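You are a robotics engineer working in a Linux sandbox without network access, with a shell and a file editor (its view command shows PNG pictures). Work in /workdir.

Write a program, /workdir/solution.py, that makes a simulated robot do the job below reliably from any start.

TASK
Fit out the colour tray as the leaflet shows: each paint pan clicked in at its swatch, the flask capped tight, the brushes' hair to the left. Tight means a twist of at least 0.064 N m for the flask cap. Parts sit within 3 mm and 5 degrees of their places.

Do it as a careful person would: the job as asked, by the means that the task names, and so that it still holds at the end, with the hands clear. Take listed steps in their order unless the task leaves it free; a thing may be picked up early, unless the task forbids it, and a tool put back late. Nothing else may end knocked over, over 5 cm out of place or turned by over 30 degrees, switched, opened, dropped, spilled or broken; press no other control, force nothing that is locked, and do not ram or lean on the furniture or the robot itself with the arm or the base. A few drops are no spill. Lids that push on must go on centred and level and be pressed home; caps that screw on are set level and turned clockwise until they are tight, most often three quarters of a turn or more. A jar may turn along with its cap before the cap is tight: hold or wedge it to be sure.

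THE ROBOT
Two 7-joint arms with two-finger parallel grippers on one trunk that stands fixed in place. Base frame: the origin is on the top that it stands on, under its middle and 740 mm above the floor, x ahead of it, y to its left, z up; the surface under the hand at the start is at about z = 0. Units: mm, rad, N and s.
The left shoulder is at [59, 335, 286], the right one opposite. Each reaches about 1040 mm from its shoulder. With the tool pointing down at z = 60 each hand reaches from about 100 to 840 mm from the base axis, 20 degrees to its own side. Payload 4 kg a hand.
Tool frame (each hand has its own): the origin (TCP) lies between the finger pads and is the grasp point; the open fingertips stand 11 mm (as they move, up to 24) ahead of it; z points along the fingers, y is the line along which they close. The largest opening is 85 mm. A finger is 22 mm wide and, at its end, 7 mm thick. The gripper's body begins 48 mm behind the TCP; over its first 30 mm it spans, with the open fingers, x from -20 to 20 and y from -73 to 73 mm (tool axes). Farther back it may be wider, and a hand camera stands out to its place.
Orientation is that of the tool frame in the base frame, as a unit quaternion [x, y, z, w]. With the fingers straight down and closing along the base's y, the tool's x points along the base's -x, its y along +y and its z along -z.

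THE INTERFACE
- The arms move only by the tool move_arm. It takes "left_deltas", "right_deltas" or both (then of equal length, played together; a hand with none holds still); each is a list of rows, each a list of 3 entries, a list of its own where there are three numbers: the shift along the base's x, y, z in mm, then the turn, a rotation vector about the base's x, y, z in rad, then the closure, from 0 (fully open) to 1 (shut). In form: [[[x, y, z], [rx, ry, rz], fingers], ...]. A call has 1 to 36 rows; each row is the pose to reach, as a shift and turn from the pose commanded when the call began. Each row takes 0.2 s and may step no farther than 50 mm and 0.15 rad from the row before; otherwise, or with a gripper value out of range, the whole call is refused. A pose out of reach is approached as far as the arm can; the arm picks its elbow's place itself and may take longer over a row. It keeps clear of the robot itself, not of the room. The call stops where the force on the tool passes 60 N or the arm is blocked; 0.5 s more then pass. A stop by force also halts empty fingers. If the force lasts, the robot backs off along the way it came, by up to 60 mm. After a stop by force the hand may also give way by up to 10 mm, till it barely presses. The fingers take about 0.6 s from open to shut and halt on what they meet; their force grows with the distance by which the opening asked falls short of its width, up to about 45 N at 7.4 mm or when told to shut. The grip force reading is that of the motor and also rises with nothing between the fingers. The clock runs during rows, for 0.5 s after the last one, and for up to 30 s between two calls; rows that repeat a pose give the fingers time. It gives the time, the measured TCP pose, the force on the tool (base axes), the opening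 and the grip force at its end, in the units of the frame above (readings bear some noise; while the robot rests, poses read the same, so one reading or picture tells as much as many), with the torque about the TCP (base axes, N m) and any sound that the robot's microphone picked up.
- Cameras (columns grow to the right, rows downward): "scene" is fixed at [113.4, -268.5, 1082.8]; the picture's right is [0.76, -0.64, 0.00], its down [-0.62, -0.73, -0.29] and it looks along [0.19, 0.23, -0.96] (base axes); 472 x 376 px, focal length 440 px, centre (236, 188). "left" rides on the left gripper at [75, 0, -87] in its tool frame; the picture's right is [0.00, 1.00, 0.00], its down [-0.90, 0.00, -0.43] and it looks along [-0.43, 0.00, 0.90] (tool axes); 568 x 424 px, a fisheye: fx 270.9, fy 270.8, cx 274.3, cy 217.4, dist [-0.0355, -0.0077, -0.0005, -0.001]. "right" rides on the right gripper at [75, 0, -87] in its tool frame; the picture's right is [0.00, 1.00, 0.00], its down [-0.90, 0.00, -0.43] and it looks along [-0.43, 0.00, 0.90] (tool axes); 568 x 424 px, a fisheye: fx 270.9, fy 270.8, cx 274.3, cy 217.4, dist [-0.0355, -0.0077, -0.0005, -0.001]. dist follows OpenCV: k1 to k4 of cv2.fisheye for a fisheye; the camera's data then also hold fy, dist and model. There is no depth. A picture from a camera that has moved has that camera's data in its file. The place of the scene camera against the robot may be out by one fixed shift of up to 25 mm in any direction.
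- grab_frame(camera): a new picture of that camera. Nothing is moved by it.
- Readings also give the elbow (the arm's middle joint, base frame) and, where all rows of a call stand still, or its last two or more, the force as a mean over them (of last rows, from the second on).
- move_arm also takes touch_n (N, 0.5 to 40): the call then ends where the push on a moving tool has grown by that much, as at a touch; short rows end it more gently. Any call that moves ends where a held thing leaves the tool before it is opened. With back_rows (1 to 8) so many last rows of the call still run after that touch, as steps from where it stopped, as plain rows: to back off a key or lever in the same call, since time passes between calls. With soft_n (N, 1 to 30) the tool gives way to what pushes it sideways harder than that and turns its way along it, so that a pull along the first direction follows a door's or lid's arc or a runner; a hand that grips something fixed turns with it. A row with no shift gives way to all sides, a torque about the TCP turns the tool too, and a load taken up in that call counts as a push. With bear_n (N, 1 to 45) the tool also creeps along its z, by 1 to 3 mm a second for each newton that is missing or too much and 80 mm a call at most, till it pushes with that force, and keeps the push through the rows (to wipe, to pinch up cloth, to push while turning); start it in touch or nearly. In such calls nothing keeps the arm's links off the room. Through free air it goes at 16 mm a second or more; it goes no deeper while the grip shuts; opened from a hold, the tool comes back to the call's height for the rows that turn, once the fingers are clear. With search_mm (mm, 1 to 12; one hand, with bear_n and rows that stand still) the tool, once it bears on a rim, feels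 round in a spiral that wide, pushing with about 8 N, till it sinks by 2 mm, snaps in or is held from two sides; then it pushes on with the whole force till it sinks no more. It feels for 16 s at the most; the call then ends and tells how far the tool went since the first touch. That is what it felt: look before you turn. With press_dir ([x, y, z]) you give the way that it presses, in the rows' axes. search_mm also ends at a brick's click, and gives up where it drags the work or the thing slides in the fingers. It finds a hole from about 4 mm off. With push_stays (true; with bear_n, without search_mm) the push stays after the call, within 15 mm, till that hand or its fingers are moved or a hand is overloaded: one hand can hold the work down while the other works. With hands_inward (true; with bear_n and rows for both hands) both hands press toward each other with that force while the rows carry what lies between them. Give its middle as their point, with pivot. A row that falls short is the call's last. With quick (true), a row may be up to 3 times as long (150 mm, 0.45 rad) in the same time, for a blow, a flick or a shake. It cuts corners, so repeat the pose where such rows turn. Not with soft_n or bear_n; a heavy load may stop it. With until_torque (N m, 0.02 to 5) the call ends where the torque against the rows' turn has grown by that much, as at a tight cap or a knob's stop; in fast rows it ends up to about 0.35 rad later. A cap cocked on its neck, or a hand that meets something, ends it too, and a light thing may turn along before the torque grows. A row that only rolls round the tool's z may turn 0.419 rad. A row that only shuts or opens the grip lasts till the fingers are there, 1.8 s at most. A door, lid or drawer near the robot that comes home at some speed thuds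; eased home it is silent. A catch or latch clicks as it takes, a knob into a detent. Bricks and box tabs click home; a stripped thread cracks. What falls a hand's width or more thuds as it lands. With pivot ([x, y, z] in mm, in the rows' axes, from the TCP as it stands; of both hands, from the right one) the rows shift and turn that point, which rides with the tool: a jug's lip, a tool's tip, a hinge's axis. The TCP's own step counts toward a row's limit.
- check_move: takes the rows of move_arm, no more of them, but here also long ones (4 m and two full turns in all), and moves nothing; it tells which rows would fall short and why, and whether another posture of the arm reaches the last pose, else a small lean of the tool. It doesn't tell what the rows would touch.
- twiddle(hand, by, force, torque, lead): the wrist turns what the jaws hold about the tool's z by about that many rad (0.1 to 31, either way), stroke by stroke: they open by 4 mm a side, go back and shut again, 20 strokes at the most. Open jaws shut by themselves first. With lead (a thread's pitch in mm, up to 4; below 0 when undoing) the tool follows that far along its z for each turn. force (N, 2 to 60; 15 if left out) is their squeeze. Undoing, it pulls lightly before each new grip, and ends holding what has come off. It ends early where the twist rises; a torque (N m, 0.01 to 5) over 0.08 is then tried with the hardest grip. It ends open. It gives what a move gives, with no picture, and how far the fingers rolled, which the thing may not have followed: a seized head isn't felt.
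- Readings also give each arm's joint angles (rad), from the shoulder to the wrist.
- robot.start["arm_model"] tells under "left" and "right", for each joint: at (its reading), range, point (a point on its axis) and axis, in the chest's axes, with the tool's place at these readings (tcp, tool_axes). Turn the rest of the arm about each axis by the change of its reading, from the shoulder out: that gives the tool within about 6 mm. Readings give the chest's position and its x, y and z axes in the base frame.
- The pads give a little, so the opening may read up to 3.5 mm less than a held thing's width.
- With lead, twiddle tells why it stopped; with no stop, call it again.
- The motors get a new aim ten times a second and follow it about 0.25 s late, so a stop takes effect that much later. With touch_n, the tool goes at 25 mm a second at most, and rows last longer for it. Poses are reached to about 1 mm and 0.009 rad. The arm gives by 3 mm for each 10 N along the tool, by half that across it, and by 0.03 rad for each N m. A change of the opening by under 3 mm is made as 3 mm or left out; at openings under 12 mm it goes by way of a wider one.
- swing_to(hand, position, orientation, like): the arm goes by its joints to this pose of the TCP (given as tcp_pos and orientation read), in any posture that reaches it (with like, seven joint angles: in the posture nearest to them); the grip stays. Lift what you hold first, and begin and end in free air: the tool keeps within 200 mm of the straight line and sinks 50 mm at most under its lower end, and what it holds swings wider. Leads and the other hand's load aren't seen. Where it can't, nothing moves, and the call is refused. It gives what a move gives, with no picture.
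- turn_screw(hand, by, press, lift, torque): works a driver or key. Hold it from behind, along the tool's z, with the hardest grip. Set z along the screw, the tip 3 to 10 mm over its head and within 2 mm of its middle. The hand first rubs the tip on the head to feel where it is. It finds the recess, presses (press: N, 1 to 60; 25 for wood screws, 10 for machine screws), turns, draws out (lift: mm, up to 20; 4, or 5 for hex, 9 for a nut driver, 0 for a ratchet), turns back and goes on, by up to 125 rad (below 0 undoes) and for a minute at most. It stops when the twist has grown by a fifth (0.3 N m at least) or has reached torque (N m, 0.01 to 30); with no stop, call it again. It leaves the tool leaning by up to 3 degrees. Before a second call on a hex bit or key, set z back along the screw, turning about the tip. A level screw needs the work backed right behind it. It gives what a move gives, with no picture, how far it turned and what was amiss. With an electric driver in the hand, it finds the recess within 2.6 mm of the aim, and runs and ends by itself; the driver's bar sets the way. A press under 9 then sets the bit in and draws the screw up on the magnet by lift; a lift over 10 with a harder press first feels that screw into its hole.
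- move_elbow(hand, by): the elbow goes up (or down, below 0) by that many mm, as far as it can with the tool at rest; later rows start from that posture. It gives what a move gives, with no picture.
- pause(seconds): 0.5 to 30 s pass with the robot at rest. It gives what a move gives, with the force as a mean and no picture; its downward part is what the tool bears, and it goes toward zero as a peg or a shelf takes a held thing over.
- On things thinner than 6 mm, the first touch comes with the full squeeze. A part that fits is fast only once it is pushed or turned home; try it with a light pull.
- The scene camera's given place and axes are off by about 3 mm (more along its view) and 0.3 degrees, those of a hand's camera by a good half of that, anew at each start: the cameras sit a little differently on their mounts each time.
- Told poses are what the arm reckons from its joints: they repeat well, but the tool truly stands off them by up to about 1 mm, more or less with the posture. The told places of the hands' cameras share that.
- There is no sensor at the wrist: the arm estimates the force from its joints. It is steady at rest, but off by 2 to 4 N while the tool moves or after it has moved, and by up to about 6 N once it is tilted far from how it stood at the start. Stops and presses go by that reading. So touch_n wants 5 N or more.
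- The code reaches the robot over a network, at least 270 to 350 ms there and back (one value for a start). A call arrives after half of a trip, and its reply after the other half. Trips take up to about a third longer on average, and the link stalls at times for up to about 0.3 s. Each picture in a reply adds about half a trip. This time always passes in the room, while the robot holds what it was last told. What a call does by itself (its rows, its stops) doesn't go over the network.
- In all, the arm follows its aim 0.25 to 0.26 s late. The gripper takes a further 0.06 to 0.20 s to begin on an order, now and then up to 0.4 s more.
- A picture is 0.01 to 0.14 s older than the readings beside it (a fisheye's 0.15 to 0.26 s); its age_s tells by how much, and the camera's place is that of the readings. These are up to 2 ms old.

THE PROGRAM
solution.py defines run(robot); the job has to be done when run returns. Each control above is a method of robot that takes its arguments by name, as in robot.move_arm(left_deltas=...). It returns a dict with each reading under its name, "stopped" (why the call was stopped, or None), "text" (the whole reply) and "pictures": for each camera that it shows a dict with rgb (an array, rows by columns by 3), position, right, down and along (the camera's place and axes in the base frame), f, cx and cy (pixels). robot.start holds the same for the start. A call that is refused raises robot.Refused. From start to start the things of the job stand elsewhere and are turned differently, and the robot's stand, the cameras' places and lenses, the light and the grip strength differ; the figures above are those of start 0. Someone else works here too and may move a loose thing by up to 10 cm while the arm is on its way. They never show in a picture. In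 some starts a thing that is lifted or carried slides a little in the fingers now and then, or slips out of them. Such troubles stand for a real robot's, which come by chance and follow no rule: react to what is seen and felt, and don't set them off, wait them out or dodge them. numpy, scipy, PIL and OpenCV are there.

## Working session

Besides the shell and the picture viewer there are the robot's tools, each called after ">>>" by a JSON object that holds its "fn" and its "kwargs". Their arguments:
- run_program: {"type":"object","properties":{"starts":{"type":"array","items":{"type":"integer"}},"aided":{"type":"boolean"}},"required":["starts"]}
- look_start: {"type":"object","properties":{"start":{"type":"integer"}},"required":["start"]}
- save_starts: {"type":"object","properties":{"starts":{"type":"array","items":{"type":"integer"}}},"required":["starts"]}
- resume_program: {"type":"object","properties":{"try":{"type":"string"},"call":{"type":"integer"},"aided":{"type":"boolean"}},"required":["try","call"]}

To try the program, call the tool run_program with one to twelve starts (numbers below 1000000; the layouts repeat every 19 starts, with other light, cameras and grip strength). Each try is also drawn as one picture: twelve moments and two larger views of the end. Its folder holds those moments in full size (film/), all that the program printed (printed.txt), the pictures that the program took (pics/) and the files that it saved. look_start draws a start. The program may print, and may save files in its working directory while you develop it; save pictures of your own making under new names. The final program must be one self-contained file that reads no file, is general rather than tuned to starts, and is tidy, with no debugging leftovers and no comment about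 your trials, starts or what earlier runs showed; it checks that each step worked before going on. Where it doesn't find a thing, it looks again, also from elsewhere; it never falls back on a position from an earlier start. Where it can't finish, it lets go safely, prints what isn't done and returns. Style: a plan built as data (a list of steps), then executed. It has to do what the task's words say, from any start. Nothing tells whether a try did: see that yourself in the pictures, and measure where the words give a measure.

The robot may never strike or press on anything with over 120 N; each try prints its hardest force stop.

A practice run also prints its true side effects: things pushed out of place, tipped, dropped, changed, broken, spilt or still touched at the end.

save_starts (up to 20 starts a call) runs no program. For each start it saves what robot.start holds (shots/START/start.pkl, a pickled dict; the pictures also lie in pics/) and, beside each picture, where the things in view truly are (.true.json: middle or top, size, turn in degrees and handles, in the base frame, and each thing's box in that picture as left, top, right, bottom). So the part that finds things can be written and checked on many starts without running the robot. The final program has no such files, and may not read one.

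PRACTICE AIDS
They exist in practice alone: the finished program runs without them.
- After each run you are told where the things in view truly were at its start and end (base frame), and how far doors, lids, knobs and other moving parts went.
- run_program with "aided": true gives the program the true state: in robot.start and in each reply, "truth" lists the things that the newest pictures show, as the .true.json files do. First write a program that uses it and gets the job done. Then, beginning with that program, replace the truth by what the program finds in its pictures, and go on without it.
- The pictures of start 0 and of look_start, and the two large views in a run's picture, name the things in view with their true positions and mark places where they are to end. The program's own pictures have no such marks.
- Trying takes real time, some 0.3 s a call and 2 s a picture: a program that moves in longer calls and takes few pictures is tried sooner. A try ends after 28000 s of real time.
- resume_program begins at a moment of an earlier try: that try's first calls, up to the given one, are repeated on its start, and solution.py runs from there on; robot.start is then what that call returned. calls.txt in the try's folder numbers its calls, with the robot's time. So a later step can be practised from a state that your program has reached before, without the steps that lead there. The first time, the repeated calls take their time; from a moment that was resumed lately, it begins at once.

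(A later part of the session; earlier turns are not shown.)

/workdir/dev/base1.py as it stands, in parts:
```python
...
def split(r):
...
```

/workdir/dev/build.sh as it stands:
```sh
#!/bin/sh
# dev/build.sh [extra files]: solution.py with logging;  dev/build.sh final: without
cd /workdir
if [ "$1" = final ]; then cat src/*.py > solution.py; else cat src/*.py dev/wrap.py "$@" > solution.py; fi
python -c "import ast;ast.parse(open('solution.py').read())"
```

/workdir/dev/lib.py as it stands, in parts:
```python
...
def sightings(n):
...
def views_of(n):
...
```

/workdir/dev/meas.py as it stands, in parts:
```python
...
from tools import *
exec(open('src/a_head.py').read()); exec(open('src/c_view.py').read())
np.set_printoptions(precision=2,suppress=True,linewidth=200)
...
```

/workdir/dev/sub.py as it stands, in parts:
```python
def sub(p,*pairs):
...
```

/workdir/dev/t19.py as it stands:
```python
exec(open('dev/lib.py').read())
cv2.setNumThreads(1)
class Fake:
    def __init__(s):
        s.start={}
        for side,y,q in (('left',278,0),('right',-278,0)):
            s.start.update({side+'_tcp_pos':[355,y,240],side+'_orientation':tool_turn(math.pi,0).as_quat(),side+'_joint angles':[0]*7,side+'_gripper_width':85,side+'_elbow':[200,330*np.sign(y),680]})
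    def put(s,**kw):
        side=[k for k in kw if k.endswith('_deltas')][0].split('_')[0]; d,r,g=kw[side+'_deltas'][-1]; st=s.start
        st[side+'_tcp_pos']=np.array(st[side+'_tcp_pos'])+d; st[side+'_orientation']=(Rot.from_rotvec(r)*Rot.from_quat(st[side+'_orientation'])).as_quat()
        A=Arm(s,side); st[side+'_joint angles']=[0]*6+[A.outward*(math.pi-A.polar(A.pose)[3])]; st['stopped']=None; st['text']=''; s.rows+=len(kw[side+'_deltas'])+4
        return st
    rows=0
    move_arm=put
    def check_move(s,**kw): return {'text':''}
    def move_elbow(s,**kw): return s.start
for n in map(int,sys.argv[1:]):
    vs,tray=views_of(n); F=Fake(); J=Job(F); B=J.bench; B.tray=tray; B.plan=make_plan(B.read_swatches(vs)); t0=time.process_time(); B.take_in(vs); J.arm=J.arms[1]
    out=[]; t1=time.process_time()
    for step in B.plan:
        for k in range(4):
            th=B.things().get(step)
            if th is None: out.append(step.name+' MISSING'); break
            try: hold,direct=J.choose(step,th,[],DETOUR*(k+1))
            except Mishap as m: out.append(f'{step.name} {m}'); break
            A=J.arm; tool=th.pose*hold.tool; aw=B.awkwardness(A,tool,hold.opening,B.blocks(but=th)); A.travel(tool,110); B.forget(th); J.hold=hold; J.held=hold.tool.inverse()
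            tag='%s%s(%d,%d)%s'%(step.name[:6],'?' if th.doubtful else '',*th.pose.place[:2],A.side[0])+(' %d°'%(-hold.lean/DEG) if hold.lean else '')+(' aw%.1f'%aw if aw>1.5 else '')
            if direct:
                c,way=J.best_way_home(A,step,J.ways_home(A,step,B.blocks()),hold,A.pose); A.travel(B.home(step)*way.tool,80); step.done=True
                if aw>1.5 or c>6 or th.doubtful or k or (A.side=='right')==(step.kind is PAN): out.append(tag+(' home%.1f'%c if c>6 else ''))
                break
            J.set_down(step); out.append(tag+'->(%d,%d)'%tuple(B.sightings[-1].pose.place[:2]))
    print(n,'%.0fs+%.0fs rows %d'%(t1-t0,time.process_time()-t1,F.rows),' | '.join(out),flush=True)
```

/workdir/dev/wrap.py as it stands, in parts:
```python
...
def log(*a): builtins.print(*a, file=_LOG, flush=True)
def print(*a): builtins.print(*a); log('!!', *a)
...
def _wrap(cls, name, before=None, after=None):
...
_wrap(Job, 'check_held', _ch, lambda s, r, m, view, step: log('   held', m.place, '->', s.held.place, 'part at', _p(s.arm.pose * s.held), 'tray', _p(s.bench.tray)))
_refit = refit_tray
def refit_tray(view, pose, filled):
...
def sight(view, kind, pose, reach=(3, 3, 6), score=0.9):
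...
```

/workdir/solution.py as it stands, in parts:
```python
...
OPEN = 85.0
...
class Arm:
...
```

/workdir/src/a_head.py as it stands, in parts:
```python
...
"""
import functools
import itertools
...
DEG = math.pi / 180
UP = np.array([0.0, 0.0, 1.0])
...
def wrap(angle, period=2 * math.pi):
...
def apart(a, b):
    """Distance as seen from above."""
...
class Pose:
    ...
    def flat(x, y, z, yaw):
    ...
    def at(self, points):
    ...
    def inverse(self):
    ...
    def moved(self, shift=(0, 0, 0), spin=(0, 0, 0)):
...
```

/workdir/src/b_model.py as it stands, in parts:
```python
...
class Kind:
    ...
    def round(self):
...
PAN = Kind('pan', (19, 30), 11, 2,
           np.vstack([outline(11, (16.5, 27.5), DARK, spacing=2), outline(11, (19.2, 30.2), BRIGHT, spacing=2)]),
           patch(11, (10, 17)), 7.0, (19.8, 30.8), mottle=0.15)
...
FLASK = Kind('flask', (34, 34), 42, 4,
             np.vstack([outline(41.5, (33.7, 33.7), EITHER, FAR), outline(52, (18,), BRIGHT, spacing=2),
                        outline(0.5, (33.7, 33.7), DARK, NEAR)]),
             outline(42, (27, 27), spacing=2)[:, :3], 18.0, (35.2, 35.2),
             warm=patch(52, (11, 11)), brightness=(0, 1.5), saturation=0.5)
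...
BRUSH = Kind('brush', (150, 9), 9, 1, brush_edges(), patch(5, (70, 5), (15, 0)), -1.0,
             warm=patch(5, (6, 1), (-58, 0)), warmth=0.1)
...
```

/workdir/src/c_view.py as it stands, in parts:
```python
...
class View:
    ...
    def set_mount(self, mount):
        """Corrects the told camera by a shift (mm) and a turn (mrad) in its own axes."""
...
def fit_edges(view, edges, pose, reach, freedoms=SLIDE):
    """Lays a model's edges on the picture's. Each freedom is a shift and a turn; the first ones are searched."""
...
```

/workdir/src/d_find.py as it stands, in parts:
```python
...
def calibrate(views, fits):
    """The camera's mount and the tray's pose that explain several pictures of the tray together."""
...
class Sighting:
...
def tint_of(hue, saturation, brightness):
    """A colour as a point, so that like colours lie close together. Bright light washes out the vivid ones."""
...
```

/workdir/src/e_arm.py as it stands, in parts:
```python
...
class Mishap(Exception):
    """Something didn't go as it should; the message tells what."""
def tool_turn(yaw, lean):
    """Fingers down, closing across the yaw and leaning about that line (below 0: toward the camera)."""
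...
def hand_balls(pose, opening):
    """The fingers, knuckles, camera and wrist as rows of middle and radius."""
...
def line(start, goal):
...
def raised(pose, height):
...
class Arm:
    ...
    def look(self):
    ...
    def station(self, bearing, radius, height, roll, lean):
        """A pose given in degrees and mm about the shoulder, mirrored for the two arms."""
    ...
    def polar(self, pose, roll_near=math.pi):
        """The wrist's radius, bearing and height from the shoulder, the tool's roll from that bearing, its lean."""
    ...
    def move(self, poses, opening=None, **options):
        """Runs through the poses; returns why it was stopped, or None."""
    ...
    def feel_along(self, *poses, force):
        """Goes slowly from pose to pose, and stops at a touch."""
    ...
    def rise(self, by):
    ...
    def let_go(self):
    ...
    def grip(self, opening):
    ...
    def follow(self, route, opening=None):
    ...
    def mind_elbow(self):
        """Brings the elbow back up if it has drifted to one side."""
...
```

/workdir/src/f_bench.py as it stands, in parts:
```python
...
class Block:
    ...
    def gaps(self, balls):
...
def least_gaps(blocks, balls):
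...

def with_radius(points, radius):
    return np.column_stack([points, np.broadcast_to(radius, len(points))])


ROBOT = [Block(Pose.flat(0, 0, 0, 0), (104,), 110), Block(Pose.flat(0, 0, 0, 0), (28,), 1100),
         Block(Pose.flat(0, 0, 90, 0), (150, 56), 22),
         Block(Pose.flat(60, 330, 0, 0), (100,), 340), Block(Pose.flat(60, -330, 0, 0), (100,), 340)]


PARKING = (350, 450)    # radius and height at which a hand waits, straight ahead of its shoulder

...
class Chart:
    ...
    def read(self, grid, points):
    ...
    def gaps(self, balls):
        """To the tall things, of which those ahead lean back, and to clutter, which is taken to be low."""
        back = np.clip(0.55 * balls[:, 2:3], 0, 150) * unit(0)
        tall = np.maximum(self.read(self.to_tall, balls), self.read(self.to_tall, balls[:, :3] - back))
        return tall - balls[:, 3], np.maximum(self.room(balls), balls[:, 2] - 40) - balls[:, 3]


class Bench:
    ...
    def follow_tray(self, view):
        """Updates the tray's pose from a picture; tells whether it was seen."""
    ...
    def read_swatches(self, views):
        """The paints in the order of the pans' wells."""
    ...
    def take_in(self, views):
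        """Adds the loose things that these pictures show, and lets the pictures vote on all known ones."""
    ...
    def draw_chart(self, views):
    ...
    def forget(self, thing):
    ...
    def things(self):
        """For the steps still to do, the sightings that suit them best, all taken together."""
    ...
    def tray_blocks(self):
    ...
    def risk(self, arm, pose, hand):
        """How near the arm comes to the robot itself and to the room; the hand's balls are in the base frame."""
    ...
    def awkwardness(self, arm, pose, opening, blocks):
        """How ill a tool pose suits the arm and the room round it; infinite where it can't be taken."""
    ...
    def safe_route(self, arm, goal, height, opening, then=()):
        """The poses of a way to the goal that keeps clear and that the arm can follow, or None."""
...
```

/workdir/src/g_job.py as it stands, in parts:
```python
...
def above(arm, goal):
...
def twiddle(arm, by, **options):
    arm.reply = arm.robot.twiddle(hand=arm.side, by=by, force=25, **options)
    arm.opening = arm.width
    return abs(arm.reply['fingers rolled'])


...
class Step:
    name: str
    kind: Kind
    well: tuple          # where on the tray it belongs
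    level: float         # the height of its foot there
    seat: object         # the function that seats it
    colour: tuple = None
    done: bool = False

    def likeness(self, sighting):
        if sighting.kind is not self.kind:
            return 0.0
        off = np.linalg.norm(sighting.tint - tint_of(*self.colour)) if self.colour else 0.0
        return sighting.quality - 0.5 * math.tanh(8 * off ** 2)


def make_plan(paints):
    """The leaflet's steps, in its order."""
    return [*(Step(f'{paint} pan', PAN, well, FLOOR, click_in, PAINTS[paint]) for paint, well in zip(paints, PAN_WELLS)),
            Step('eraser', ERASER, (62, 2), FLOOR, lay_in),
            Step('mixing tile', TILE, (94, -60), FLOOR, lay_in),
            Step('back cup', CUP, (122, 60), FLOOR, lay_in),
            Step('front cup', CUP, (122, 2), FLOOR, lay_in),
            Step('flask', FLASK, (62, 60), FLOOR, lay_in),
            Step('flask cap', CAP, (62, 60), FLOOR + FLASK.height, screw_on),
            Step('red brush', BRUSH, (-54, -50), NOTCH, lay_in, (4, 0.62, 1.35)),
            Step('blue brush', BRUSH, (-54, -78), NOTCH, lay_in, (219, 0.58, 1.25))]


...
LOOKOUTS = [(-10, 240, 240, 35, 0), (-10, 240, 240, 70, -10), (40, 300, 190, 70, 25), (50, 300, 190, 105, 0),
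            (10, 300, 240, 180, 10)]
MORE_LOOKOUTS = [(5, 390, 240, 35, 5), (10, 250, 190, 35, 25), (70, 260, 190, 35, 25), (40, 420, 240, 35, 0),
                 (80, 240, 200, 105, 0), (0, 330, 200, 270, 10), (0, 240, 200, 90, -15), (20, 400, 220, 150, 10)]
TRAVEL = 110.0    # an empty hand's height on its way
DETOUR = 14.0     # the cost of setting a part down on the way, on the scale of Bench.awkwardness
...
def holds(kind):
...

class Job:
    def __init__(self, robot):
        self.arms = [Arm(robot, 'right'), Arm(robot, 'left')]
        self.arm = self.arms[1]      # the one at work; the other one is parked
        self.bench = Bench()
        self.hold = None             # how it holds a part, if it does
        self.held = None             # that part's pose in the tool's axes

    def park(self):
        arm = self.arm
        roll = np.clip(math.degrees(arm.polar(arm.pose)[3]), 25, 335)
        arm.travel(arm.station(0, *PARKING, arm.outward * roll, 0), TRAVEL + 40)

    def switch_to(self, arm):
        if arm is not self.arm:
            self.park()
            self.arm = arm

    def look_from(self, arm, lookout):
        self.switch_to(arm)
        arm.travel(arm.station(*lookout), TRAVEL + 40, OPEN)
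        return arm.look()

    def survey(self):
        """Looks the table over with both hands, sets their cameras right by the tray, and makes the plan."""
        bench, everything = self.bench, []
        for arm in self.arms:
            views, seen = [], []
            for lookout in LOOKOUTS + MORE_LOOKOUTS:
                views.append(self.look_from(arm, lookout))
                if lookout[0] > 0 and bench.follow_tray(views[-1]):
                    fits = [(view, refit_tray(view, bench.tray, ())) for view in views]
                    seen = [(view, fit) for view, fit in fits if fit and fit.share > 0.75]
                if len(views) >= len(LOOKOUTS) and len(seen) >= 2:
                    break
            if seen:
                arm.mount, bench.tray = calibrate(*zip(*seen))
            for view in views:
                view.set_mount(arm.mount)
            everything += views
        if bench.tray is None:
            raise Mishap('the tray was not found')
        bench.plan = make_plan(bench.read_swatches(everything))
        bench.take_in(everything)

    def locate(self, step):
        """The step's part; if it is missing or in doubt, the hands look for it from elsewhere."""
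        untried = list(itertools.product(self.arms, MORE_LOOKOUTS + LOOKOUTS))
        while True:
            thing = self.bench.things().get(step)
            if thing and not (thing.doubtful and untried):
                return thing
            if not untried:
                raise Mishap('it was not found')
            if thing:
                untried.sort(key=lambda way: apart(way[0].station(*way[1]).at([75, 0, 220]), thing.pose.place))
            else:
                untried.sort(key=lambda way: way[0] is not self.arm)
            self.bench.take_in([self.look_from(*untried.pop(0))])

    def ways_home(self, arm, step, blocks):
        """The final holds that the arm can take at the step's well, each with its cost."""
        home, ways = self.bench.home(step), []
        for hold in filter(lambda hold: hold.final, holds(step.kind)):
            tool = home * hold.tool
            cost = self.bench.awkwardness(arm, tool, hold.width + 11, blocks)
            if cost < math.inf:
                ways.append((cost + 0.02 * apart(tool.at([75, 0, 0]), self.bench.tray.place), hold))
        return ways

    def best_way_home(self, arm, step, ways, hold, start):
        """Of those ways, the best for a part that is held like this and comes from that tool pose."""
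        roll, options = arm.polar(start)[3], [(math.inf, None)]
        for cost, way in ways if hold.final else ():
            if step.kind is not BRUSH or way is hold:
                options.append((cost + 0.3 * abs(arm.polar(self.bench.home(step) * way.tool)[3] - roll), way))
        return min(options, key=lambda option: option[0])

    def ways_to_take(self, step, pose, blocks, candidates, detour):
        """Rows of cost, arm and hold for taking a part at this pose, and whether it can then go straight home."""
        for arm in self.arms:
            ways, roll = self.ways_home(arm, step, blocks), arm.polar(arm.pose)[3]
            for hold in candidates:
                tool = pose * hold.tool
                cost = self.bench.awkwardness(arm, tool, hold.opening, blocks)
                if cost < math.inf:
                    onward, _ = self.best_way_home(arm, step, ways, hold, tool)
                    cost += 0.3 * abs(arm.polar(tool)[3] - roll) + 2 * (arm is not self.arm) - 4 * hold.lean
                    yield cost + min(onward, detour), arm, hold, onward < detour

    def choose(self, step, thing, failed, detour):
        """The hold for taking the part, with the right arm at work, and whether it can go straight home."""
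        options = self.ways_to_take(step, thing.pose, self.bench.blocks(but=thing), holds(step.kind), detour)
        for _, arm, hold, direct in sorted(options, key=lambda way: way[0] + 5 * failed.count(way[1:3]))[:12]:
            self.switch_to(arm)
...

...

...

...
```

View /workdir/v/b.png

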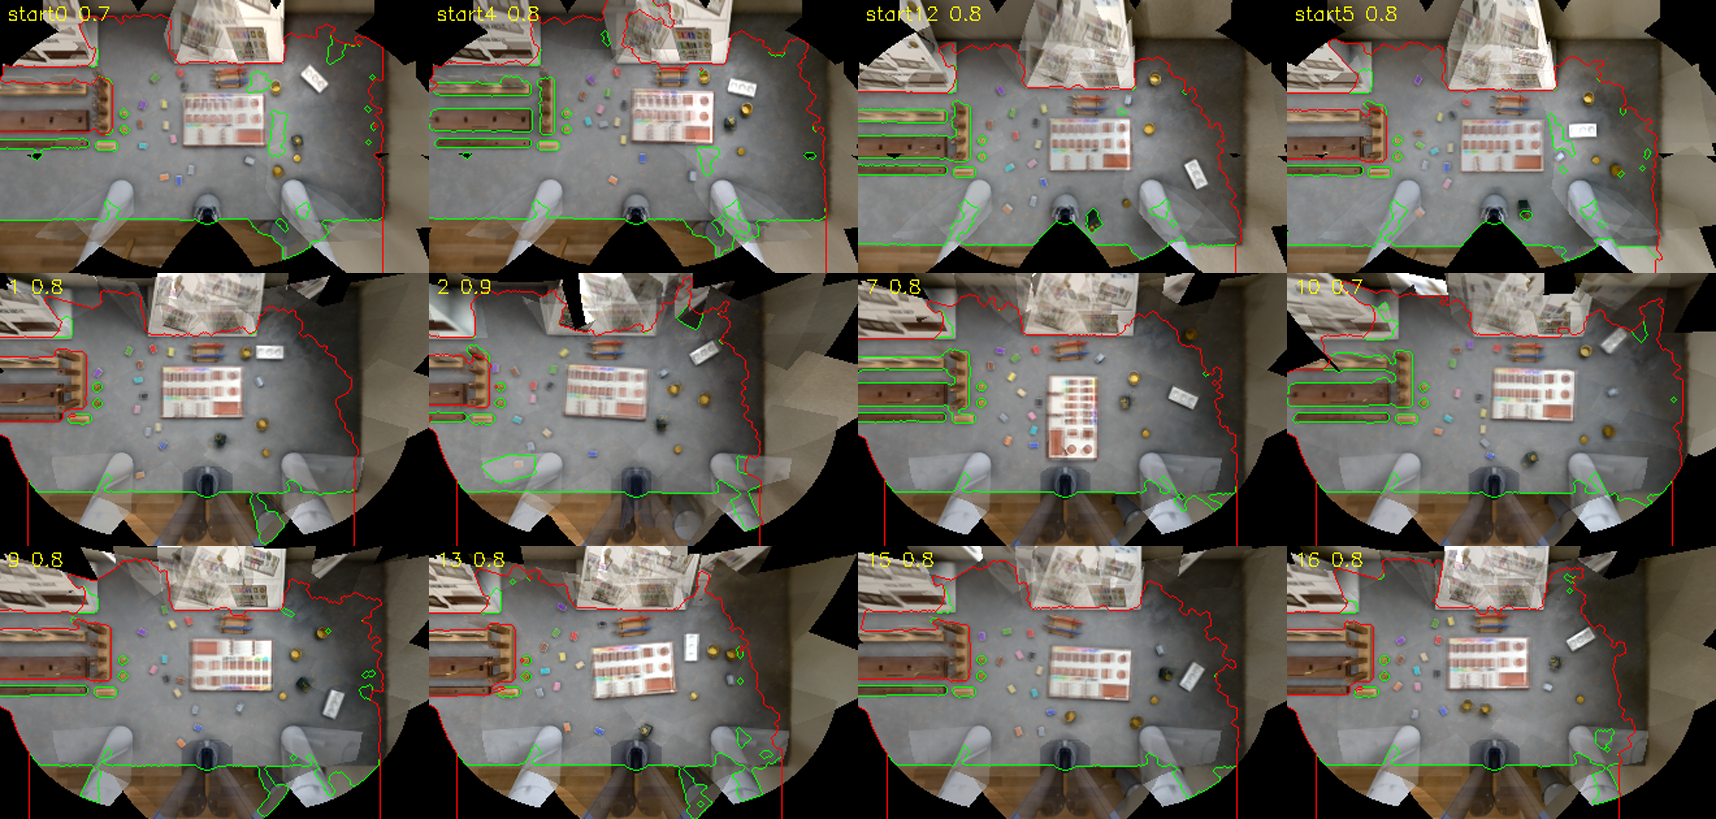

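```bash
cd /workdir; cat dev/sub.py; python - <<'EOF'
exec(open('dev/sub.py').read())
p='src/g_job.py'
s=open(p).read()
s=s[:s.index('class Job:')]+'''class Job:
    def __init__(self, robot):
        self.arms = [Arm(robot, 'right'), Arm(robot, 'left')]
        self.arm = self.arms[1]      # the one at work; the other one is parked
        self.bench = Bench()
        self.hold = None             # how it holds a part, if it does
        self.held = None             # that part's pose in the tool's axes
        self.origin = None           # where that part was taken

    def route_to(self, goal, height, opening, then=()):
        self.arm.mind_elbow()
        return self.bench.safe_route(self.arm, goal, height, opening, then)

    def travel(self, goal, height, opening):
        route = self.route_to(goal, height, opening)
        if route is None:
            raise Mishap(f'the {self.arm.side} hand finds no way')
        self.arm.follow(route, opening)

    def park(self):
        arm = self.arm
        roll = np.clip(math.degrees(arm.polar(arm.pose)[3]), 25, 335)
        goal = arm.station(0, *PARKING, arm.outward * roll, 0)
        if np.linalg.norm(goal.place - arm.pose.place) > 10:
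            self.travel(goal, TRAVEL + 40, arm.opening)

    def switch_to(self, arm):
        if arm is not self.arm:
            self.park()
            self.arm = arm

    def look_from(self, arm, lookout):
        """A list of the one view from there, or an empty one if the hand can't go there."""
        self.switch_to(arm)
        route = self.route_to(arm.station(*lookout), TRAVEL + 40, OPEN)
        if route is None:
            return []
        arm.follow(route, OPEN)
        return [arm.look()]

    def survey(self):
        """Looks the table over with both hands, sets their cameras right by the tray, and makes the plan."""
        bench, everything = self.bench, []
        for arm in self.arms:
            views, seen = [], []
            for lookout in LOOKOUTS + MORE_LOOKOUTS:
                views += self.look_from(arm, lookout)
                if views and lookout[0] > 0 and bench.follow_tray(views[-1]):
                    fits = [(view, refit_tray(view, bench.tray, ())) for view in views]
                    seen = [(view, fit) for view, fit in fits if fit and fit.share > 0.75]
                if len(views) >= len(LOOKOUTS) and len(seen) >= 2:
                    break
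            if seen:
                arm.mount, bench.tray = calibrate(*zip(*seen))
            for view in views:
                view.set_mount(arm.mount)
            everything += views
        if bench.tray is None:
            raise Mishap('the tray was not found')
        bench.plan = make_plan(bench.read_swatches(everything))
        bench.take_in(everything)
        bench.draw_chart(everything)

    def locate(self, step):
        """The step's part; if it is missing or in doubt, the hands look for it from elsewhere."""
        untried, checks = None, 3
        while True:
            thing = self.bench.things().get(step)
            if thing and not (thing.doubtful and checks):
                return thing
            if untried is None:
                untried = [(arm, lookout) for arm in self.arms for lookout in MORE_LOOKOUTS + LOOKOUTS
                           if self.bench.awkwardness(arm, arm.station(*lookout), OPEN, []) < 6]
            if not untried:
                raise Mishap('it was not found')
            if thing:
                checks -= 1
                untried.sort(key=lambda way: apart(way[0].station(*way[1]).at([75, 0, 220]), thing.pose.place))
            else:
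                untried.sort(key=lambda way: way[0] is not self.arm)
            self.bench.take_in(self.look_from(*untried.pop(0)))

    def ways_home(self, arm, step, blocks):
        """The final holds that the arm can take at the step's well, each with its cost."""
        home, ways = self.bench.home(step), []
        for hold in filter(lambda hold: hold.final, holds(step.kind)):
            tool = home * hold.tool
            cost = self.bench.awkwardness(arm, tool, hold.width + 11, blocks)
            if cost < math.inf:
                ways.append((cost + 0.02 * apart(tool.at([75, 0, 0]), self.bench.tray.place), hold))
        return ways

    def ranked(self, ways, arm, step, hold, start):
        """Those of the ways home that suit a part which is held like this and comes from that pose, best first."""
        roll, home = arm.polar(start)[3], self.bench.home(step)
        return sorted(((cost + 0.3 * abs(arm.polar(home * way.tool)[3] - roll), way) for cost, way in ways
                       if hold.final and (step.kind is not BRUSH or way is hold)), key=lambda row: row[0])

    def ways_to_take(self, step, pose, blocks, candidates, detour):
        """Rows of cost, arm and hold for taking a part at this pose, and whether it can then go straight home."""
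        for arm in self.arms:
            ways, roll = self.ways_home(arm, step, blocks), arm.polar(arm.pose)[3]
            for hold in candidates:
                tool = pose * hold.tool
                cost = self.bench.awkwardness(arm, tool, hold.opening, blocks)
                if cost < math.inf:
                    onward = min((row[0] for row in self.ranked(ways, arm, step, hold, tool)), default=math.inf)
                    cost += 0.3 * abs(arm.polar(tool)[3] - roll) + 2 * (arm is not self.arm) - 4 * hold.lean
                    yield cost + min(onward, detour), arm, hold, onward < detour

    def choose(self, step, thing, failed, detour):
        """The hold for taking the part, whether it can then go straight home, and the route to over the part."""
        kind, blocks = step.kind, self.bench.blocks(but=thing)
        options = self.ways_to_take(step, thing.pose, blocks, holds(kind), detour)
        for _, arm, hold, direct in sorted(options, key=lambda way: way[0] + 5 * failed.count(way[1:3]))[:40]:
            self.switch_to(arm)
            tool = thing.pose * hold.tool
            clear = max(kind.top + 18, tallest(blocks, [tool], 60) + 8 - thing.pose.place[2])
            route = self.route_to(tool.moved((clear - kind.tips) * UP), TRAVEL, hold.opening, then=[tool])
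            if route:
                return hold, direct, route
        raise Mishap('no hand can take it')

    def look_closely(self, step, thing):
        """The part as it is seen from just over it."""
        bench, seen = self.bench, sight(self.arm.look(), step.kind, thing.pose, (7, 7, 10))
        bench.forget(thing)
        if seen is None:
            raise Mishap('it is not where it was seen')
        seen.votes = [seen.share] * 2
        bench.sightings.append(seen)
        if step.colour and bench.things().get(step) is not seen:
            raise Mishap('from near, this is another one')
        bench.forget(seen)
        return seen

    def pick(self, step, thing, hold):
        arm, kind, pose = self.arm, step.kind, self.look_closely(step, thing).pose
        tool = pose * hold.tool
        arm.feel_along(tool.moved(min(kind.top - kind.tips + 6, 30) * UP), tool, force=12)
        if arm.pose.place[2] > tool.place[2] + 2.5:
            raise Mishap('the fingers met something on the way down')
        arm.grip(max(0.0, hold.width - 8))
        if not -4 < arm.width - hold.width < 1.5:
            raise Mishap('the fingers did not close on it')
        landed = pose.inverse() * arm.pose
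        across = hold.tool.turn.apply([0, 1.0, 0])
        self.hold, self.held = hold, Pose(landed.place - (landed.place @ across) * across, hold.tool.turn).inverse()
        self.origin = arm.pose * self.held

    def carry(self, step, goal, level):
        """Carries the part, clear of what is on the way, till it hangs over the goal with its foot at that level.

        Tells whether there was a way.
        """
        arm, tool, blocks = self.arm, goal * self.held.inverse(), self.bench.blocks()
        hang, radius = tool.place[2] - goal.place[2], step.kind.radius + 50 - 120 * self.hold.lean
        route, height = arm.route(tool, TRAVEL), -1.0
        while route and height < (needed := max(level, tallest(blocks, route, radius) + 12)):
            height = needed
            route = self.route_to(raised(tool, level + hang), height + hang, self.hold.width, then=[tool])
        if route:
            arm.follow(route)
        if not self.holding:
            raise Mishap('it slipped out of the fingers')
        return bool(route)

    @property
    def holding(self):
        return self.hold is not None and abs(self.arm.width - self.hold.width) < 5

    def check_held(self, view, step):
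        """Follows the part if it has slid in the fingers."""
        tool = self.arm.pose
        view.gap = 1.03 * self.hold.width + 1
        freedoms = np.hstack([tool.turn.apply(np.eye(3)[:2]), np.zeros((2, 3))])
        fit = fit_edges(view, step.kind.edges, tool * self.held, np.array([5, 1.5]), freedoms)
        if fit.share > 0.6 and np.linalg.norm(fit.pose.place - (tool * self.held).place) > 2.3:
            self.held = tool.inverse() * fit.pose

    def carry_over_well(self, step):
        arm, bench = self.arm, self.bench
        level = max(block.pose.place[2] + block.height for block in bench.tray_blocks()) + 5
        for _, way in self.ranked(self.ways_home(arm, step, bench.blocks()), arm, step, self.hold, arm.pose):
            self.hold, self.held = way, self.held * Pose(np.zeros(3), self.hold.tool.turn * way.tool.turn.inv())
            if self.carry(step, bench.home(step), level):
                return
        raise Mishap('this hand cannot bring it to its place')

    def bring_home(self, step):
        arm, bench = self.arm, self.bench
        for _ in range(4):
            self.carry_over_well(step)
            expected, view = bench.home(step), arm.look()
            if not bench.follow_tray(view):
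                arm.rise(90)
                if not bench.follow_tray(arm.look()):
                    break
                continue
            self.check_held(view, step)
            home = bench.home(step)
            if apart(home.place, expected.place) < 10 and abs(wrap(home.yaw - expected.yaw)) < 5 * DEG:
                if step.seat(arm, home * self.held.inverse()):
                    return
                arm.rise(15)
        raise Mishap('it could not be seated')

    def free_spots(self, step, blocks):
        """Rows of cost and place on the bare table, within reach of an arm that can seat the part."""
        chart, radius = self.bench.chart, step.kind.radius
        spots = np.array([(x, y, 5) for x in range(100, 560, 20) for y in range(-460, 461, 20)], float)

        def stretch(arm, least):
            distance = np.hypot(*(spots - arm.shoulder).T[:2])
            return 0.2 * np.maximum(0, least - distance) + 0.04 * np.maximum(0, distance - 560)

        efforts = [min((cost for cost, _ in self.ways_home(arm, step, blocks)), default=math.inf) for arm in self.arms]
        takers = [arm for arm, effort in zip(self.arms, efforts) if effort <= min(efforts) + 4]
        room = np.minimum(least_gaps(blocks + ROBOT, with_radius(spots, radius)), chart.room(spots) - radius)
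        costs = (0.3 * np.maximum(0, 35 - room) + 0.05 * np.maximum(0, 100 - chart.read(chart.to_tall, spots))
                 + np.min([stretch(arm, 275) + 2 * (arm is not self.arm) for arm in takers], axis=0)
                 + stretch(self.arm, 150) + 0.003 * np.linalg.norm(spots - self.arm.pose.place, axis=1))
        found = []
        for k in np.argsort(costs):
            if room[k] > 8 and len(found) < 14 and all(apart(spots[k], other) > 45 for _, other in found):
                found.append((costs[k], spots[k]))
        return found

    def resting_poses(self, step):
        """Poses at which the held part can be set down, first those with the easiest way home."""
        arm, blocks, rows = self.arm, self.bench.blocks(), []
        roll, final = arm.polar(arm.pose)[3], [hold for hold in holds(step.kind) if hold.final]

        def effort(goal):
            tool = goal * self.held.inverse()
            return self.bench.awkwardness(arm, tool, self.hold.opening, blocks) + 0.5 * abs(arm.polar(tool)[3] - roll)

        for cost, spot in self.free_spots(step, blocks):
            goal = min((Pose.flat(*spot[:2], 0, yaw) for yaw in np.radians(range(0, 360, 30))), key=effort)
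            onward = min((way[0] for way in self.ways_to_take(step, goal, blocks, final, 3 * DETOUR)), default=99)
            rows.append((cost + effort(goal) + onward, goal))
        return [goal for cost, goal in sorted(rows, key=lambda row: row[0]) if cost < math.inf]

    def lay_down(self):
        """Lowers the held part till it stands on what is under it, and lets go."""
        arm = self.arm
        arm.feel_along(arm.pose.moved(-((arm.pose * self.held).place[2] + 3) * UP), force=6)
        arm.let_go()
        self.hold = None

    def set_down(self, step):
        """Sets the held part on the table, to be taken anew."""
        for goal in [*self.resting_poses(step), self.origin]:
            if self.carry(step, goal, goal.place[2] + 20):
                self.lay_down()
                tint = tint_of(*step.colour) if step.colour else np.zeros(3)
                self.bench.sightings.append(Sighting(step.kind, goal, tint, 1.0, 0.0, votes=[1.0, 1.0]))
                return
        raise Mishap('there is no room to set it down')

    def free_hand(self):
        """Lets go of whatever is in the hand, and lifts it clear."""
        arm = self.arm
        if self.holding:
            self.lay_down()
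        elif arm.pose.place[2] < TRAVEL and arm.opening < arm.width - 2:
            arm.let_go()
        self.hold = None
        arm.move(line(arm.pose, raised(arm.pose, TRAVEL)))

    def recover(self, step):
        """Frees the hand and looks down on the place of a mishap."""
        arm = self.arm
        if self.holding:
            arm.rise(15)
            with contextlib.suppress(Mishap):
                self.set_down(step)
        self.free_hand()
        arm.move(line(arm.pose, raised(arm.pose, 210)), OPEN)
        view = arm.look()
        self.bench.follow_tray(view)
        self.bench.take_in([view])

    def carry_out(self, step):
        """Gets the step done if it can be done; its fault tells what is left amiss."""
        failed, detour = [], DETOUR
        for _ in range(8):
            thing, hold = self.locate(step), None
            try:
                hold, direct, route = self.choose(step, thing, failed, detour)
                self.arm.follow(route, hold.opening)
                self.pick(step, thing, hold)
                if direct:
                    self.bring_home(step)
                    self.hold, step.done, step.fault = None, True, None
                    return
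                self.set_down(step)
                detour += DETOUR
            except Flaw as flaw:
                self.hold, step.done, step.fault = None, True, str(flaw)
                return
            except Mishap as mishap:
                step.fault = str(mishap)
                failed.append((self.arm, hold))
                self.recover(step)

    def work(self):
        """Goes through the plan, and once more through what is left of it."""
        for step in self.bench.plan * 2:
            if not step.done and all(other.done for other in self.bench.plan if other.name == step.needs):
                try:
                    self.carry_out(step)
                except Mishap as mishap:
                    step.fault = str(mishap)
                    self.free_hand()


def run(robot):
    job = Job(robot)
    for stage in (job.survey, job.work, job.free_hand, job.park):
        try:
            stage()
        except (Mishap, robot.Refused) as trouble:
            print(f'Stopped: {trouble}')
    if not job.bench.plan:
        print('Not done: the whole job')
    for step in job.bench.plan:
        if step.fault:
            print(f'Not done: {step.name} ({step.fault})')
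'''
open(p,'w').write(s)
sub(p,'''    colour: tuple = None
    done: bool = False
''','''    colour: tuple = None
    needs: str = None    # a step without which it can't be taken
    done: bool = False   # whether the part is at its place
    fault: str = 'not begun'
''',
"FLOOR + FLASK.height, screw_on)","FLOOR + FLASK.height, screw_on, needs='flask')",
"    return abs(arm.reply['fingers rolled'])","    return abs(float(re.search(r'fingers rolled: (\\S+)', arm.reply['text'])[1]))")
sub('src/f_bench.py','''def with_radius(points, radius):
    return np.column_stack([points, np.broadcast_to(radius, len(points))])
''','''def with_radius(points, radius):
    return np.column_stack([points, np.broadcast_to(radius, len(points))])


def tallest(blocks, poses, radius):
    """The top of the tallest block within the radius of these poses, as seen from above."""
    places = np.array([pose.place for pose in poses]) * [1, 1, 0]
    return max((block.pose.place[2] + block.height for block in blocks
                if block.gaps(with_radius(places + block.pose.place[2] * UP, radius)).min() < 0), default=0.0)
''')
s=open('src/f_bench.py').read().rstrip('\n')+'\n\n\n'; open('src/f_bench.py','w').write(s)
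sub('src/a_head.py','import functools','import contextlib\nimport functools')
EOF
grep -rn "fingers rolled" runs/01[3456]*/log.txt runs/01[34]*/printed.txt 2>/dev/null | head -3 | cut -c1-600; for f in src/*.py; do tail -c 20 $f | od -c | tail -3 | head -2; done | head -20
```

```text
def sub(p,*pairs):
    s=open(p).read()
    for a,b in zip(pairs[::2],pairs[1::2]):
        assert s.count(a)==1,(p,a,s.count(a)); s=s.replace(a,b)
    open(p,'w').write(s)
def between(p,a,b,new):
    s=open(p).read(); i=s.index(a); j=s.index(b,i) if b else len(s); open(p,'w').write(s[:i]+new+s[j:])
runs/013_start4/log.txt:36:  99.7 twiddle right [ 404.  -202.5   83.7] [-174.3   -0.5] w 38.8 F [ 0.2 -1.8 -0.1] M [ 0.29  0.05 -0.11] q [ 0.66  0.51  0.42  2.09 -0.36  0.62  0.11]  ['fingers rolled: 6.004', 'strokes: 3']
runs/014_start4/log.txt:22:fingers rolled: 6.004
runs/014_start4/log.txt:24: 109.1 twiddle [ 404.4 -203.    82.4] [14.   0.6] w 38.8 F [-0.7 -1.6  0.2] M [ 0.2  -0.08 -0.11]  ['fingers rolled: 3.002', 'strokes: 2']
0000000   p   i   n   )       *       s   e   l   f   .   t   u   r   n
0000020   )  \n  \n  \n
0000000       n   p   .   v   s   t   a   c   k   (   p   a   r   t   s
0000020   )  \n  \n  \n
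0000000   d   .   s   u   m   (   )   ,       m   a   t   c   h   e   s
0000020   )  \n  \n  \n
0000000   t   e   r   (   N   o   n   e   ,       f   o   u   n   d   )
0000020   )  \n  \n  \n
0000000   e   l   f   .   s   i   d   e   ,       b   y   =   1   5   0
0000020   )  \n  \n  \n
0000000   ,       *   t   h   e   n   ]   )   )   ,       N   o   n   e
0000020   )  \n  \n  \n
0000000   e   }       (   {   s   t   e   p   .   f   a   u   l   t   }
0000020   )   '   )  \n
```

```bash
cd /workdir; python - <<'EOF'
exec(open('dev/sub.py').read())
p='src/g_job.py'
sub(p,'''        if not -4 < arm.width - hold.width < 1.5:
            raise''','''        if not -4 < arm.width - hold.width < 1.5:
            arm.grip(hold.opening)
            raise''',
'''                return hold, direct, route
        raise Mishap''','''                return hold, direct, route
        self.bench.forget(thing)
        raise Mishap''')
sub('dev/wrap.py',"_refit = refit_tray","""def _rec(self, step): log('!! %s: %s' % (step.name, step.fault)); builtins.print(step.name + ':', step.fault)
_wrap(Job, 'recover', _rec)
def _route(s, r, m, goal, height, vias=()):
    if len(vias): log('   vias', [np.round(v * [1, 1 / DEG, 1, 1 / DEG, 1 / DEG]) for v in vias])
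_wrap(Arm, 'route', after=_route)
_refit = refit_tray""")
open('dev/t19.py','w').write('''exec(open('dev/lib.py').read())
cv2.setNumThreads(1)
class Fake:
    def __init__(s):
        s.start={}
        for side,y,q in (('left',278,0),('right',-278,0)):
            s.start.update({side+'_tcp_pos':[355,y,240],side+'_orientation':tool_turn(math.pi,0).as_quat(),side+'_joint angles':[0]*7,side+'_gripper_width':85,side+'_elbow':[200,330*np.sign(y),680]})
    def put(s,**kw):
        side=[k for k in kw if k.endswith('_deltas')][0].split('_')[0]; d,r,g=kw[side+'_deltas'][-1]; st=s.start
        st[side+'_tcp_pos']=np.array(st[side+'_tcp_pos'])+d; st[side+'_orientation']=(Rot.from_rotvec(r)*Rot.from_quat(st[side+'_orientation'])).as_quat()
        st[side+'_gripper_width']=85*(1-g)
        A=Arm(s,side); st[side+'_joint angles']=[0]*6+[A.outward*(math.pi-A.polar(A.pose)[3])]; st['stopped']=None; st['text']=''; s.rows+=len(kw[side+'_deltas'])+4
        return st
    rows=0
    move_arm=put
    def check_move(s,**kw): return {'text':''}
    def move_elbow(s,**kw): return s.start
_f=Arm.follow
def follow(A,route,opening=None):
    r=max(B.risk(A,p,hand_balls(p,opening or A.opening)) for p in route)
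    if r>2.5: out.append('RISK%.1f@%s'%(r,max(route,key=lambda p:B.risk(A,p,hand_balls(p,opening or A.opening))).place.astype(int)))
    _f(A,route,opening)
Arm.follow=follow
_r=Arm.route
def route(A,g,h,vias=()):
    if len(vias): out.append('via')
    return _r(A,g,h,vias)
Arm.route=route
for n in map(int,sys.argv[1:]):
    vs,tray=views_of(n); F=Fake(); J=Job(F); B=J.bench; B.tray=tray; B.plan=make_plan(B.read_swatches(vs)); t0=time.process_time(); B.take_in(vs); B.draw_chart(vs); J.arm=J.arms[1]
    out=[]; t1=time.process_time()
    for step in B.plan:
        for k in range(4):
            th=B.things().get(step)
            if th is None: out.append(step.name+' MISSING'); break
            try: hold,direct,rt=J.choose(step,th,[],DETOUR*(k+1))
            except Mishap as m: out.append(f'{step.name} {m}'); break
            A=J.arm; tool=th.pose*hold.tool; aw=B.awkwardness(A,tool,hold.opening,B.blocks(but=th)); A.follow(rt,hold.opening); A.move([tool],hold.width); B.forget(th); J.hold=hold; J.held=hold.tool.inverse(); J.origin=th.pose
            tag='%s%s(%d,%d)%s'%(step.name[:6],'?' if th.doubtful else '',*th.pose.place[:2],A.side[0])+(' %d°'%(-hold.lean/DEG) if hold.lean else '')+(' aw%.1f'%aw if aw>1.5 else '')
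            if direct:
                c=J.ranked(J.ways_home(A,step,B.blocks()),A,step,hold,A.pose)[0][0]; J.carry_over_well(step); step.done=True; J.hold=None
                if aw>1.5 or c>6 or th.doubtful or k or (A.side=='right')==(step.kind is PAN): out.append(tag+(' home%.1f'%c if c>6 else ''))
                break
            J.set_down(step); out.append(tag+'->(%d,%d)'%tuple(B.sightings[-1].pose.place[:2]))
    print(n,'%.0fs+%.0fs rows %d'%(t1-t0,time.process_time()-t1,F.rows),' | '.join(out),flush=True)
''')
EOF
(timeout 560 python dev/t19.py 0 1 2 3 4 5 6 7 8 9 > v/o1.txt 2>&1 &  timeout 560 python dev/t19.py 10 11 12 13 14 15 16 17 18 > v/o2.txt 2>&1; wait); cat v/o1.txt v/o2.txt
```

```text
0 9s+17s rows 1029 orange(120,162)r | red pa(510,105)r | pink p(262,130)r | RISK3.3@[410 330 450] | blue p(108,108)r | teal p(238,248)r | grey p?(147,62)l | eraser(181,-158)l | RISK4.3@[410 330 450] | back c(146,-269)r 29°->(340,-280) | back c(450,-265)r | flask(258,-341)r 16°->(340,-400) | flask(340,-400)r | flask (191,-343)r 23°->(340,-340) | flask (340,-340)r
1 7s+15s rows 1128 via | via | orange(23,255)l 36° aw2.9->(340,320) | orange(340,320)l | pink p(274,269)r aw1.6 | blue p(136,169)r | buff p(206,188)r | grey p(188,226)r aw2.8 | RISK11.3@[324 241 110] | black (324,241)r | back c(218,-211)l | flask (107,-223)r 29°->(180,-80) | flask (180,-80)r
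2 6s+14s rows 1092 via | RISK8.6@[299 626  52] | via | orange?(299,626)l aw15.2 | RISK9.8@[429 538  81] | RISK9.8@[429 538  69] | purple(429,538)l aw9.8 | blue p(103,165)r aw2.5 | teal p(235,454)l 8°->(320,440) | teal p(320,440)l | buff p(184,341)l 29°->(320,420) | buff p(320,420)l | grey p?(134,403)l 29°->(320,420) | grey p(320,420)l | eraser(410,-105)l | flask (119,-157)l | red br(523,118)l | blue b(486,117)l
3 8s+12s rows 1208 yellow(294,318)l aw2.8 | orange(198,339)l 23°->(340,340) | orange(340,340)l | pink p(263,224)r | blue p(111,128)r | teal p(183,258)r 16°->(140,100) | teal p(140,100)r | buff p(198,149)r | back c(285,-331)r 8°->(340,-320) | back c(219,-234)l | flask(152,-155)l | flask (151,-243)l 16°->(200,-180) | flask (200,-180)l | red br(518,20)l | blue b(482,20)l
4 8s+13s rows 889 orange(107,88)l aw3.1 | eraser(125,-210)l 16°->(140,-140) | eraser(140,-140)l | flask (217,-399)r 16°->(320,-420) | flask (320,-420)r
5 9s+20s rows 1235 via | via | RISK2.9@[ 33 258  73] | orange(-10,280)l 36°->(320,220) | orange(320,220)l | RISK2.7@[ 96 177 110] | RISK2.7@[ 96 177  76] | pink p(96,177)r aw4.9 | via | blue p(156,178)r | teal p(217,229)r | green (240,286)r aw2.8 | buff p(229,167)r | RISK2.7@[286 289 110] | umber (286,289)r aw2.0 | grey p(166,267)r 16°->(220,200) | grey p(220,200)r | black (353,159)r | RISK12.2@[ 198 -252  110] | RISK12.2@[ 198 -252   69] | eraser(198,-252)l aw13.1 | mixing(295,-338)r aw2.7 | back c(150,-457)r 23°->(320,-420) | back c(320,-420)r | via | flask(12,-109)r 23° aw2.9->(340,-260) | flask(340,-260)r | flask (184,-388)r 23°->(320,-420) | flask (320,-420)r
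6 6s+14s rows 1055 orange(224,392)l 16°->(360,320) | orange(360,320)l | pink p(293,288)l aw2.5 | blue p(167,134)r | grey p(144,228)l 23°->(340,300) | grey p(340,300)l | RISK4.5@[ 395 -204  110] | eraser(395,-204)l | mixing(83,-188)r 23°->(360,-380) | mixing(360,-380)r | flask(255,-228)l | RISK2.8@[ 154 -294  110] | flask (147,-300)l 23°->(220,-200) | flask (220,-200)l | red br(517,20)l | blue b(481,19)l
7 7s+12s rows 1086 orange(154,218)l 23°->(320,240) | orange(320,240)l | blue p(137,120)r | teal p(192,120)r | grey p(242,236)r | black (299,99)r | front cup MISSING | flask (183,-306)r 23°->(340,-300) | flask (340,-300)r
8 9s+21s rows 1142 via | orange?(154,378)l 29°->(360,340) | orange(360,340)l | pink p(258,275)r aw1.6 | teal p(218,345)l 16°->(360,340) | teal p(360,340)l | buff p(194,223)r aw2.2 | grey p(281,328)l 8°->(340,320) | grey p(340,320)l | eraser(500,-98)l | back c(223,-310)r 16°->(340,-300) | back c(349,-204)r | flask(118,-156)l | flask (105,-230)l 16°->(160,-160) | flask (160,-160)l | red br?(517,27)l | blue b(475,29)l
9 8s+15s rows 1200 orange(42,100)r 16° aw2.5->(160,120) | orange(160,120)r | red pa(503,70)r | pink p(321,207)r | via | RISK4.7@[429 279 326] | blue p(100,36)l 36°->(180,-20) | blue p(180,-20)l | RISK2.6@[ 335 -221  110] | eraser(176,-126)l | RISK3.3@[410 330 450] | mixing(195,-475)r 16°->(340,-460) | mixing(340,-460)r | flask(270,-361)r 8°->(340,-360) | flask(340,-360)r | RISK2.9@[ 223 -288  110] | RISK2.9@[ 223 -288   65] | flask (223,-288)l aw4.5 | red br(515,-103)l aw3.6
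10 9s+26s rows 1199 orange(190,213)r | red pa(504,-12)r | pink p(334,141)r | purple(518,89)r | blue p(97,13)r 29°->(160,-40) | blue p(160,-40)r | teal p(239,176)r | green (446,158)r | buff p(195,43)r | umber ?(498,143)l | via | via | mixing(531,-457)r->(400,100) | mixing(400,100)l | back c(195,-432)l 36°->(160,-60) | back c(160,-60)r | RISK2.6@[  92 -142   92] | RISK5.1@[ 385 -213   94] | flask(92,-142)l aw2.8 | RISK18.6@[ 360 -241  106] | flask (160,-342)l 23°->(160,-100) | flask (160,-100)r
11 10s+10s rows 1005 RISK9.8@[410 330 450] | orange(103,139)r aw2.0 | red pa(464,122)r | pink p(235,190)r | via | RISK7.0@[377 306 357] | RISK19.0@[410 330 450] | grey p(150,183)r | black (478,28)r | RISK19.0@[416 310 435] | eraser(196,-178)l | flask(216,-246)l aw2.5 | flask (273,-443)r aw1.6
12 11s+37s rows 1393 via | via | orange(0,216)l 23°->(400,300) | orange(400,300)l | pink p(168,124)r | via | via | RISK7.0@[154 210 110] | RISK7.0@[154 210  76] | teal p(154,210)r aw7.0 | via | via | grey p(28,120)l 36°->(300,180) | grey p(300,180)l | via | via | mixing(132,-493)r 36°->(340,160) | mixing(340,160)l | front (300,-319)r 8°->(240,120) | front (240,120)l | via | via | flask(-26,-105)r aw2.1 | via | via | flask (20,-231)r 29°->(340,-320) | flask (340,-320)r | red br?(414,-80)r
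13 6s+12s rows 1125 orange(102,262)l 36°->(380,280) | orange(380,280)l | via | pink p(258,303)r aw2.1 | RISK6.0@[ 87 142  52] | RISK3.9@[ 87 142  76] | blue p(87,142)r aw5.2 | grey p(234,368)l 16°->(340,280) | grey p(340,280)l | eraser(284,-356)r 8°->(520,-240) | eraser(520,-240)r | flask(93,-43)r aw12.2 | flask (221,-220)l | red br(507,18)l | blue b(467,14)l
14 9s+11s rows 858 orange(149,226)l 29°->(420,260) | orange(420,260)l | RISK3.3@[410 330 449] | grey p?(143,128)r | black (369,124)r | flask(179,-199)l | via | via | flask (247,-331)l aw4.6 | red br(515,-84)l | blue b(478,-84)l
15 9s+22s rows 996 yellow(248,206)r | orange(86,178)r 16°->(140,140) | orange(140,140)r | red pa(459,131)r | pink p(377,175)r | via | via | via | grey p(85,92)l aw4.7 | RISK4.3@[410 330 450] | front (124,-267)r 29°->(360,-320) | front (360,-320)r | flask (206,-339)r 23°->(340,-340) | flask (340,-340)r | red br?(505,4)r
16 6s+16s rows 1026 orange(258,368)l 16°->(440,280) | orange(440,280)l | via | pink p(257,293)r aw1.9 | blue p(163,194)r | grey p(151,303)l 29°->(340,300) | grey p(340,300)l | eraser(257,-207)l | flask (210,-327)r 23°->(340,-320) | flask (340,-320)r
17 8s+8s rows 948 orange(210,224)r | red pa(367,175)r | pink p(306,184)r | blue p(114,98)l aw2.2 | RISK3.3@[410 330 449] | teal p(266,248)r | green (436,190)r aw1.7 | buff p(315,139)r | via | RISK3.3@[410 330 450] | grey p(165,157)r | black (443,140)r | flask(147,-140)l | RISK8.5@[ 214 -276  110] | RISK8.5@[ 214 -276   65] | flask (214,-276)l aw9.8 | red br(510,-90)l | blue b(474,-90)l
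18 8s+17s rows 1057 RISK3.8@[410 330 450] | orange(187,183)r | red pa(510,50)r | pink p(161,136)r | RISK6.1@[419 325 415] | RISK5.6@[410 330 450] | RISK9.5@[196 247 110] | RISK9.5@[196 247  76] | teal p(196,247)r aw10.2 | green (473,138)r | buff p(302,155)r | RISK4.3@[447 276 279] | RISK5.6@[410 330 450] | back c(143,-127)l | RISK17.9@[ 403 -210  110] | front (180,-215)l aw2.3 | flask(188,-342)l 29°->(180,-40) | flask(180,-40)l | RISK7.5@[410 330 450] | flask (216,-429)r 16°->(320,-420) | flask (320,-420)r | red br?(522,-81)r
```

```bash
cd /workdir; python - <<'EOF'
exec(open('dev/sub.py').read())
sub('src/f_bench.py','PARKING = (350, 450)','PARKING = (310, 520)',
'''        return tall - balls[:, 3], np''','''        return tall - balls[:, 3] + np.maximum(0, balls[:, 2] - 380), np''')
EOF
dev/build.sh
```

```text
(no output)
```

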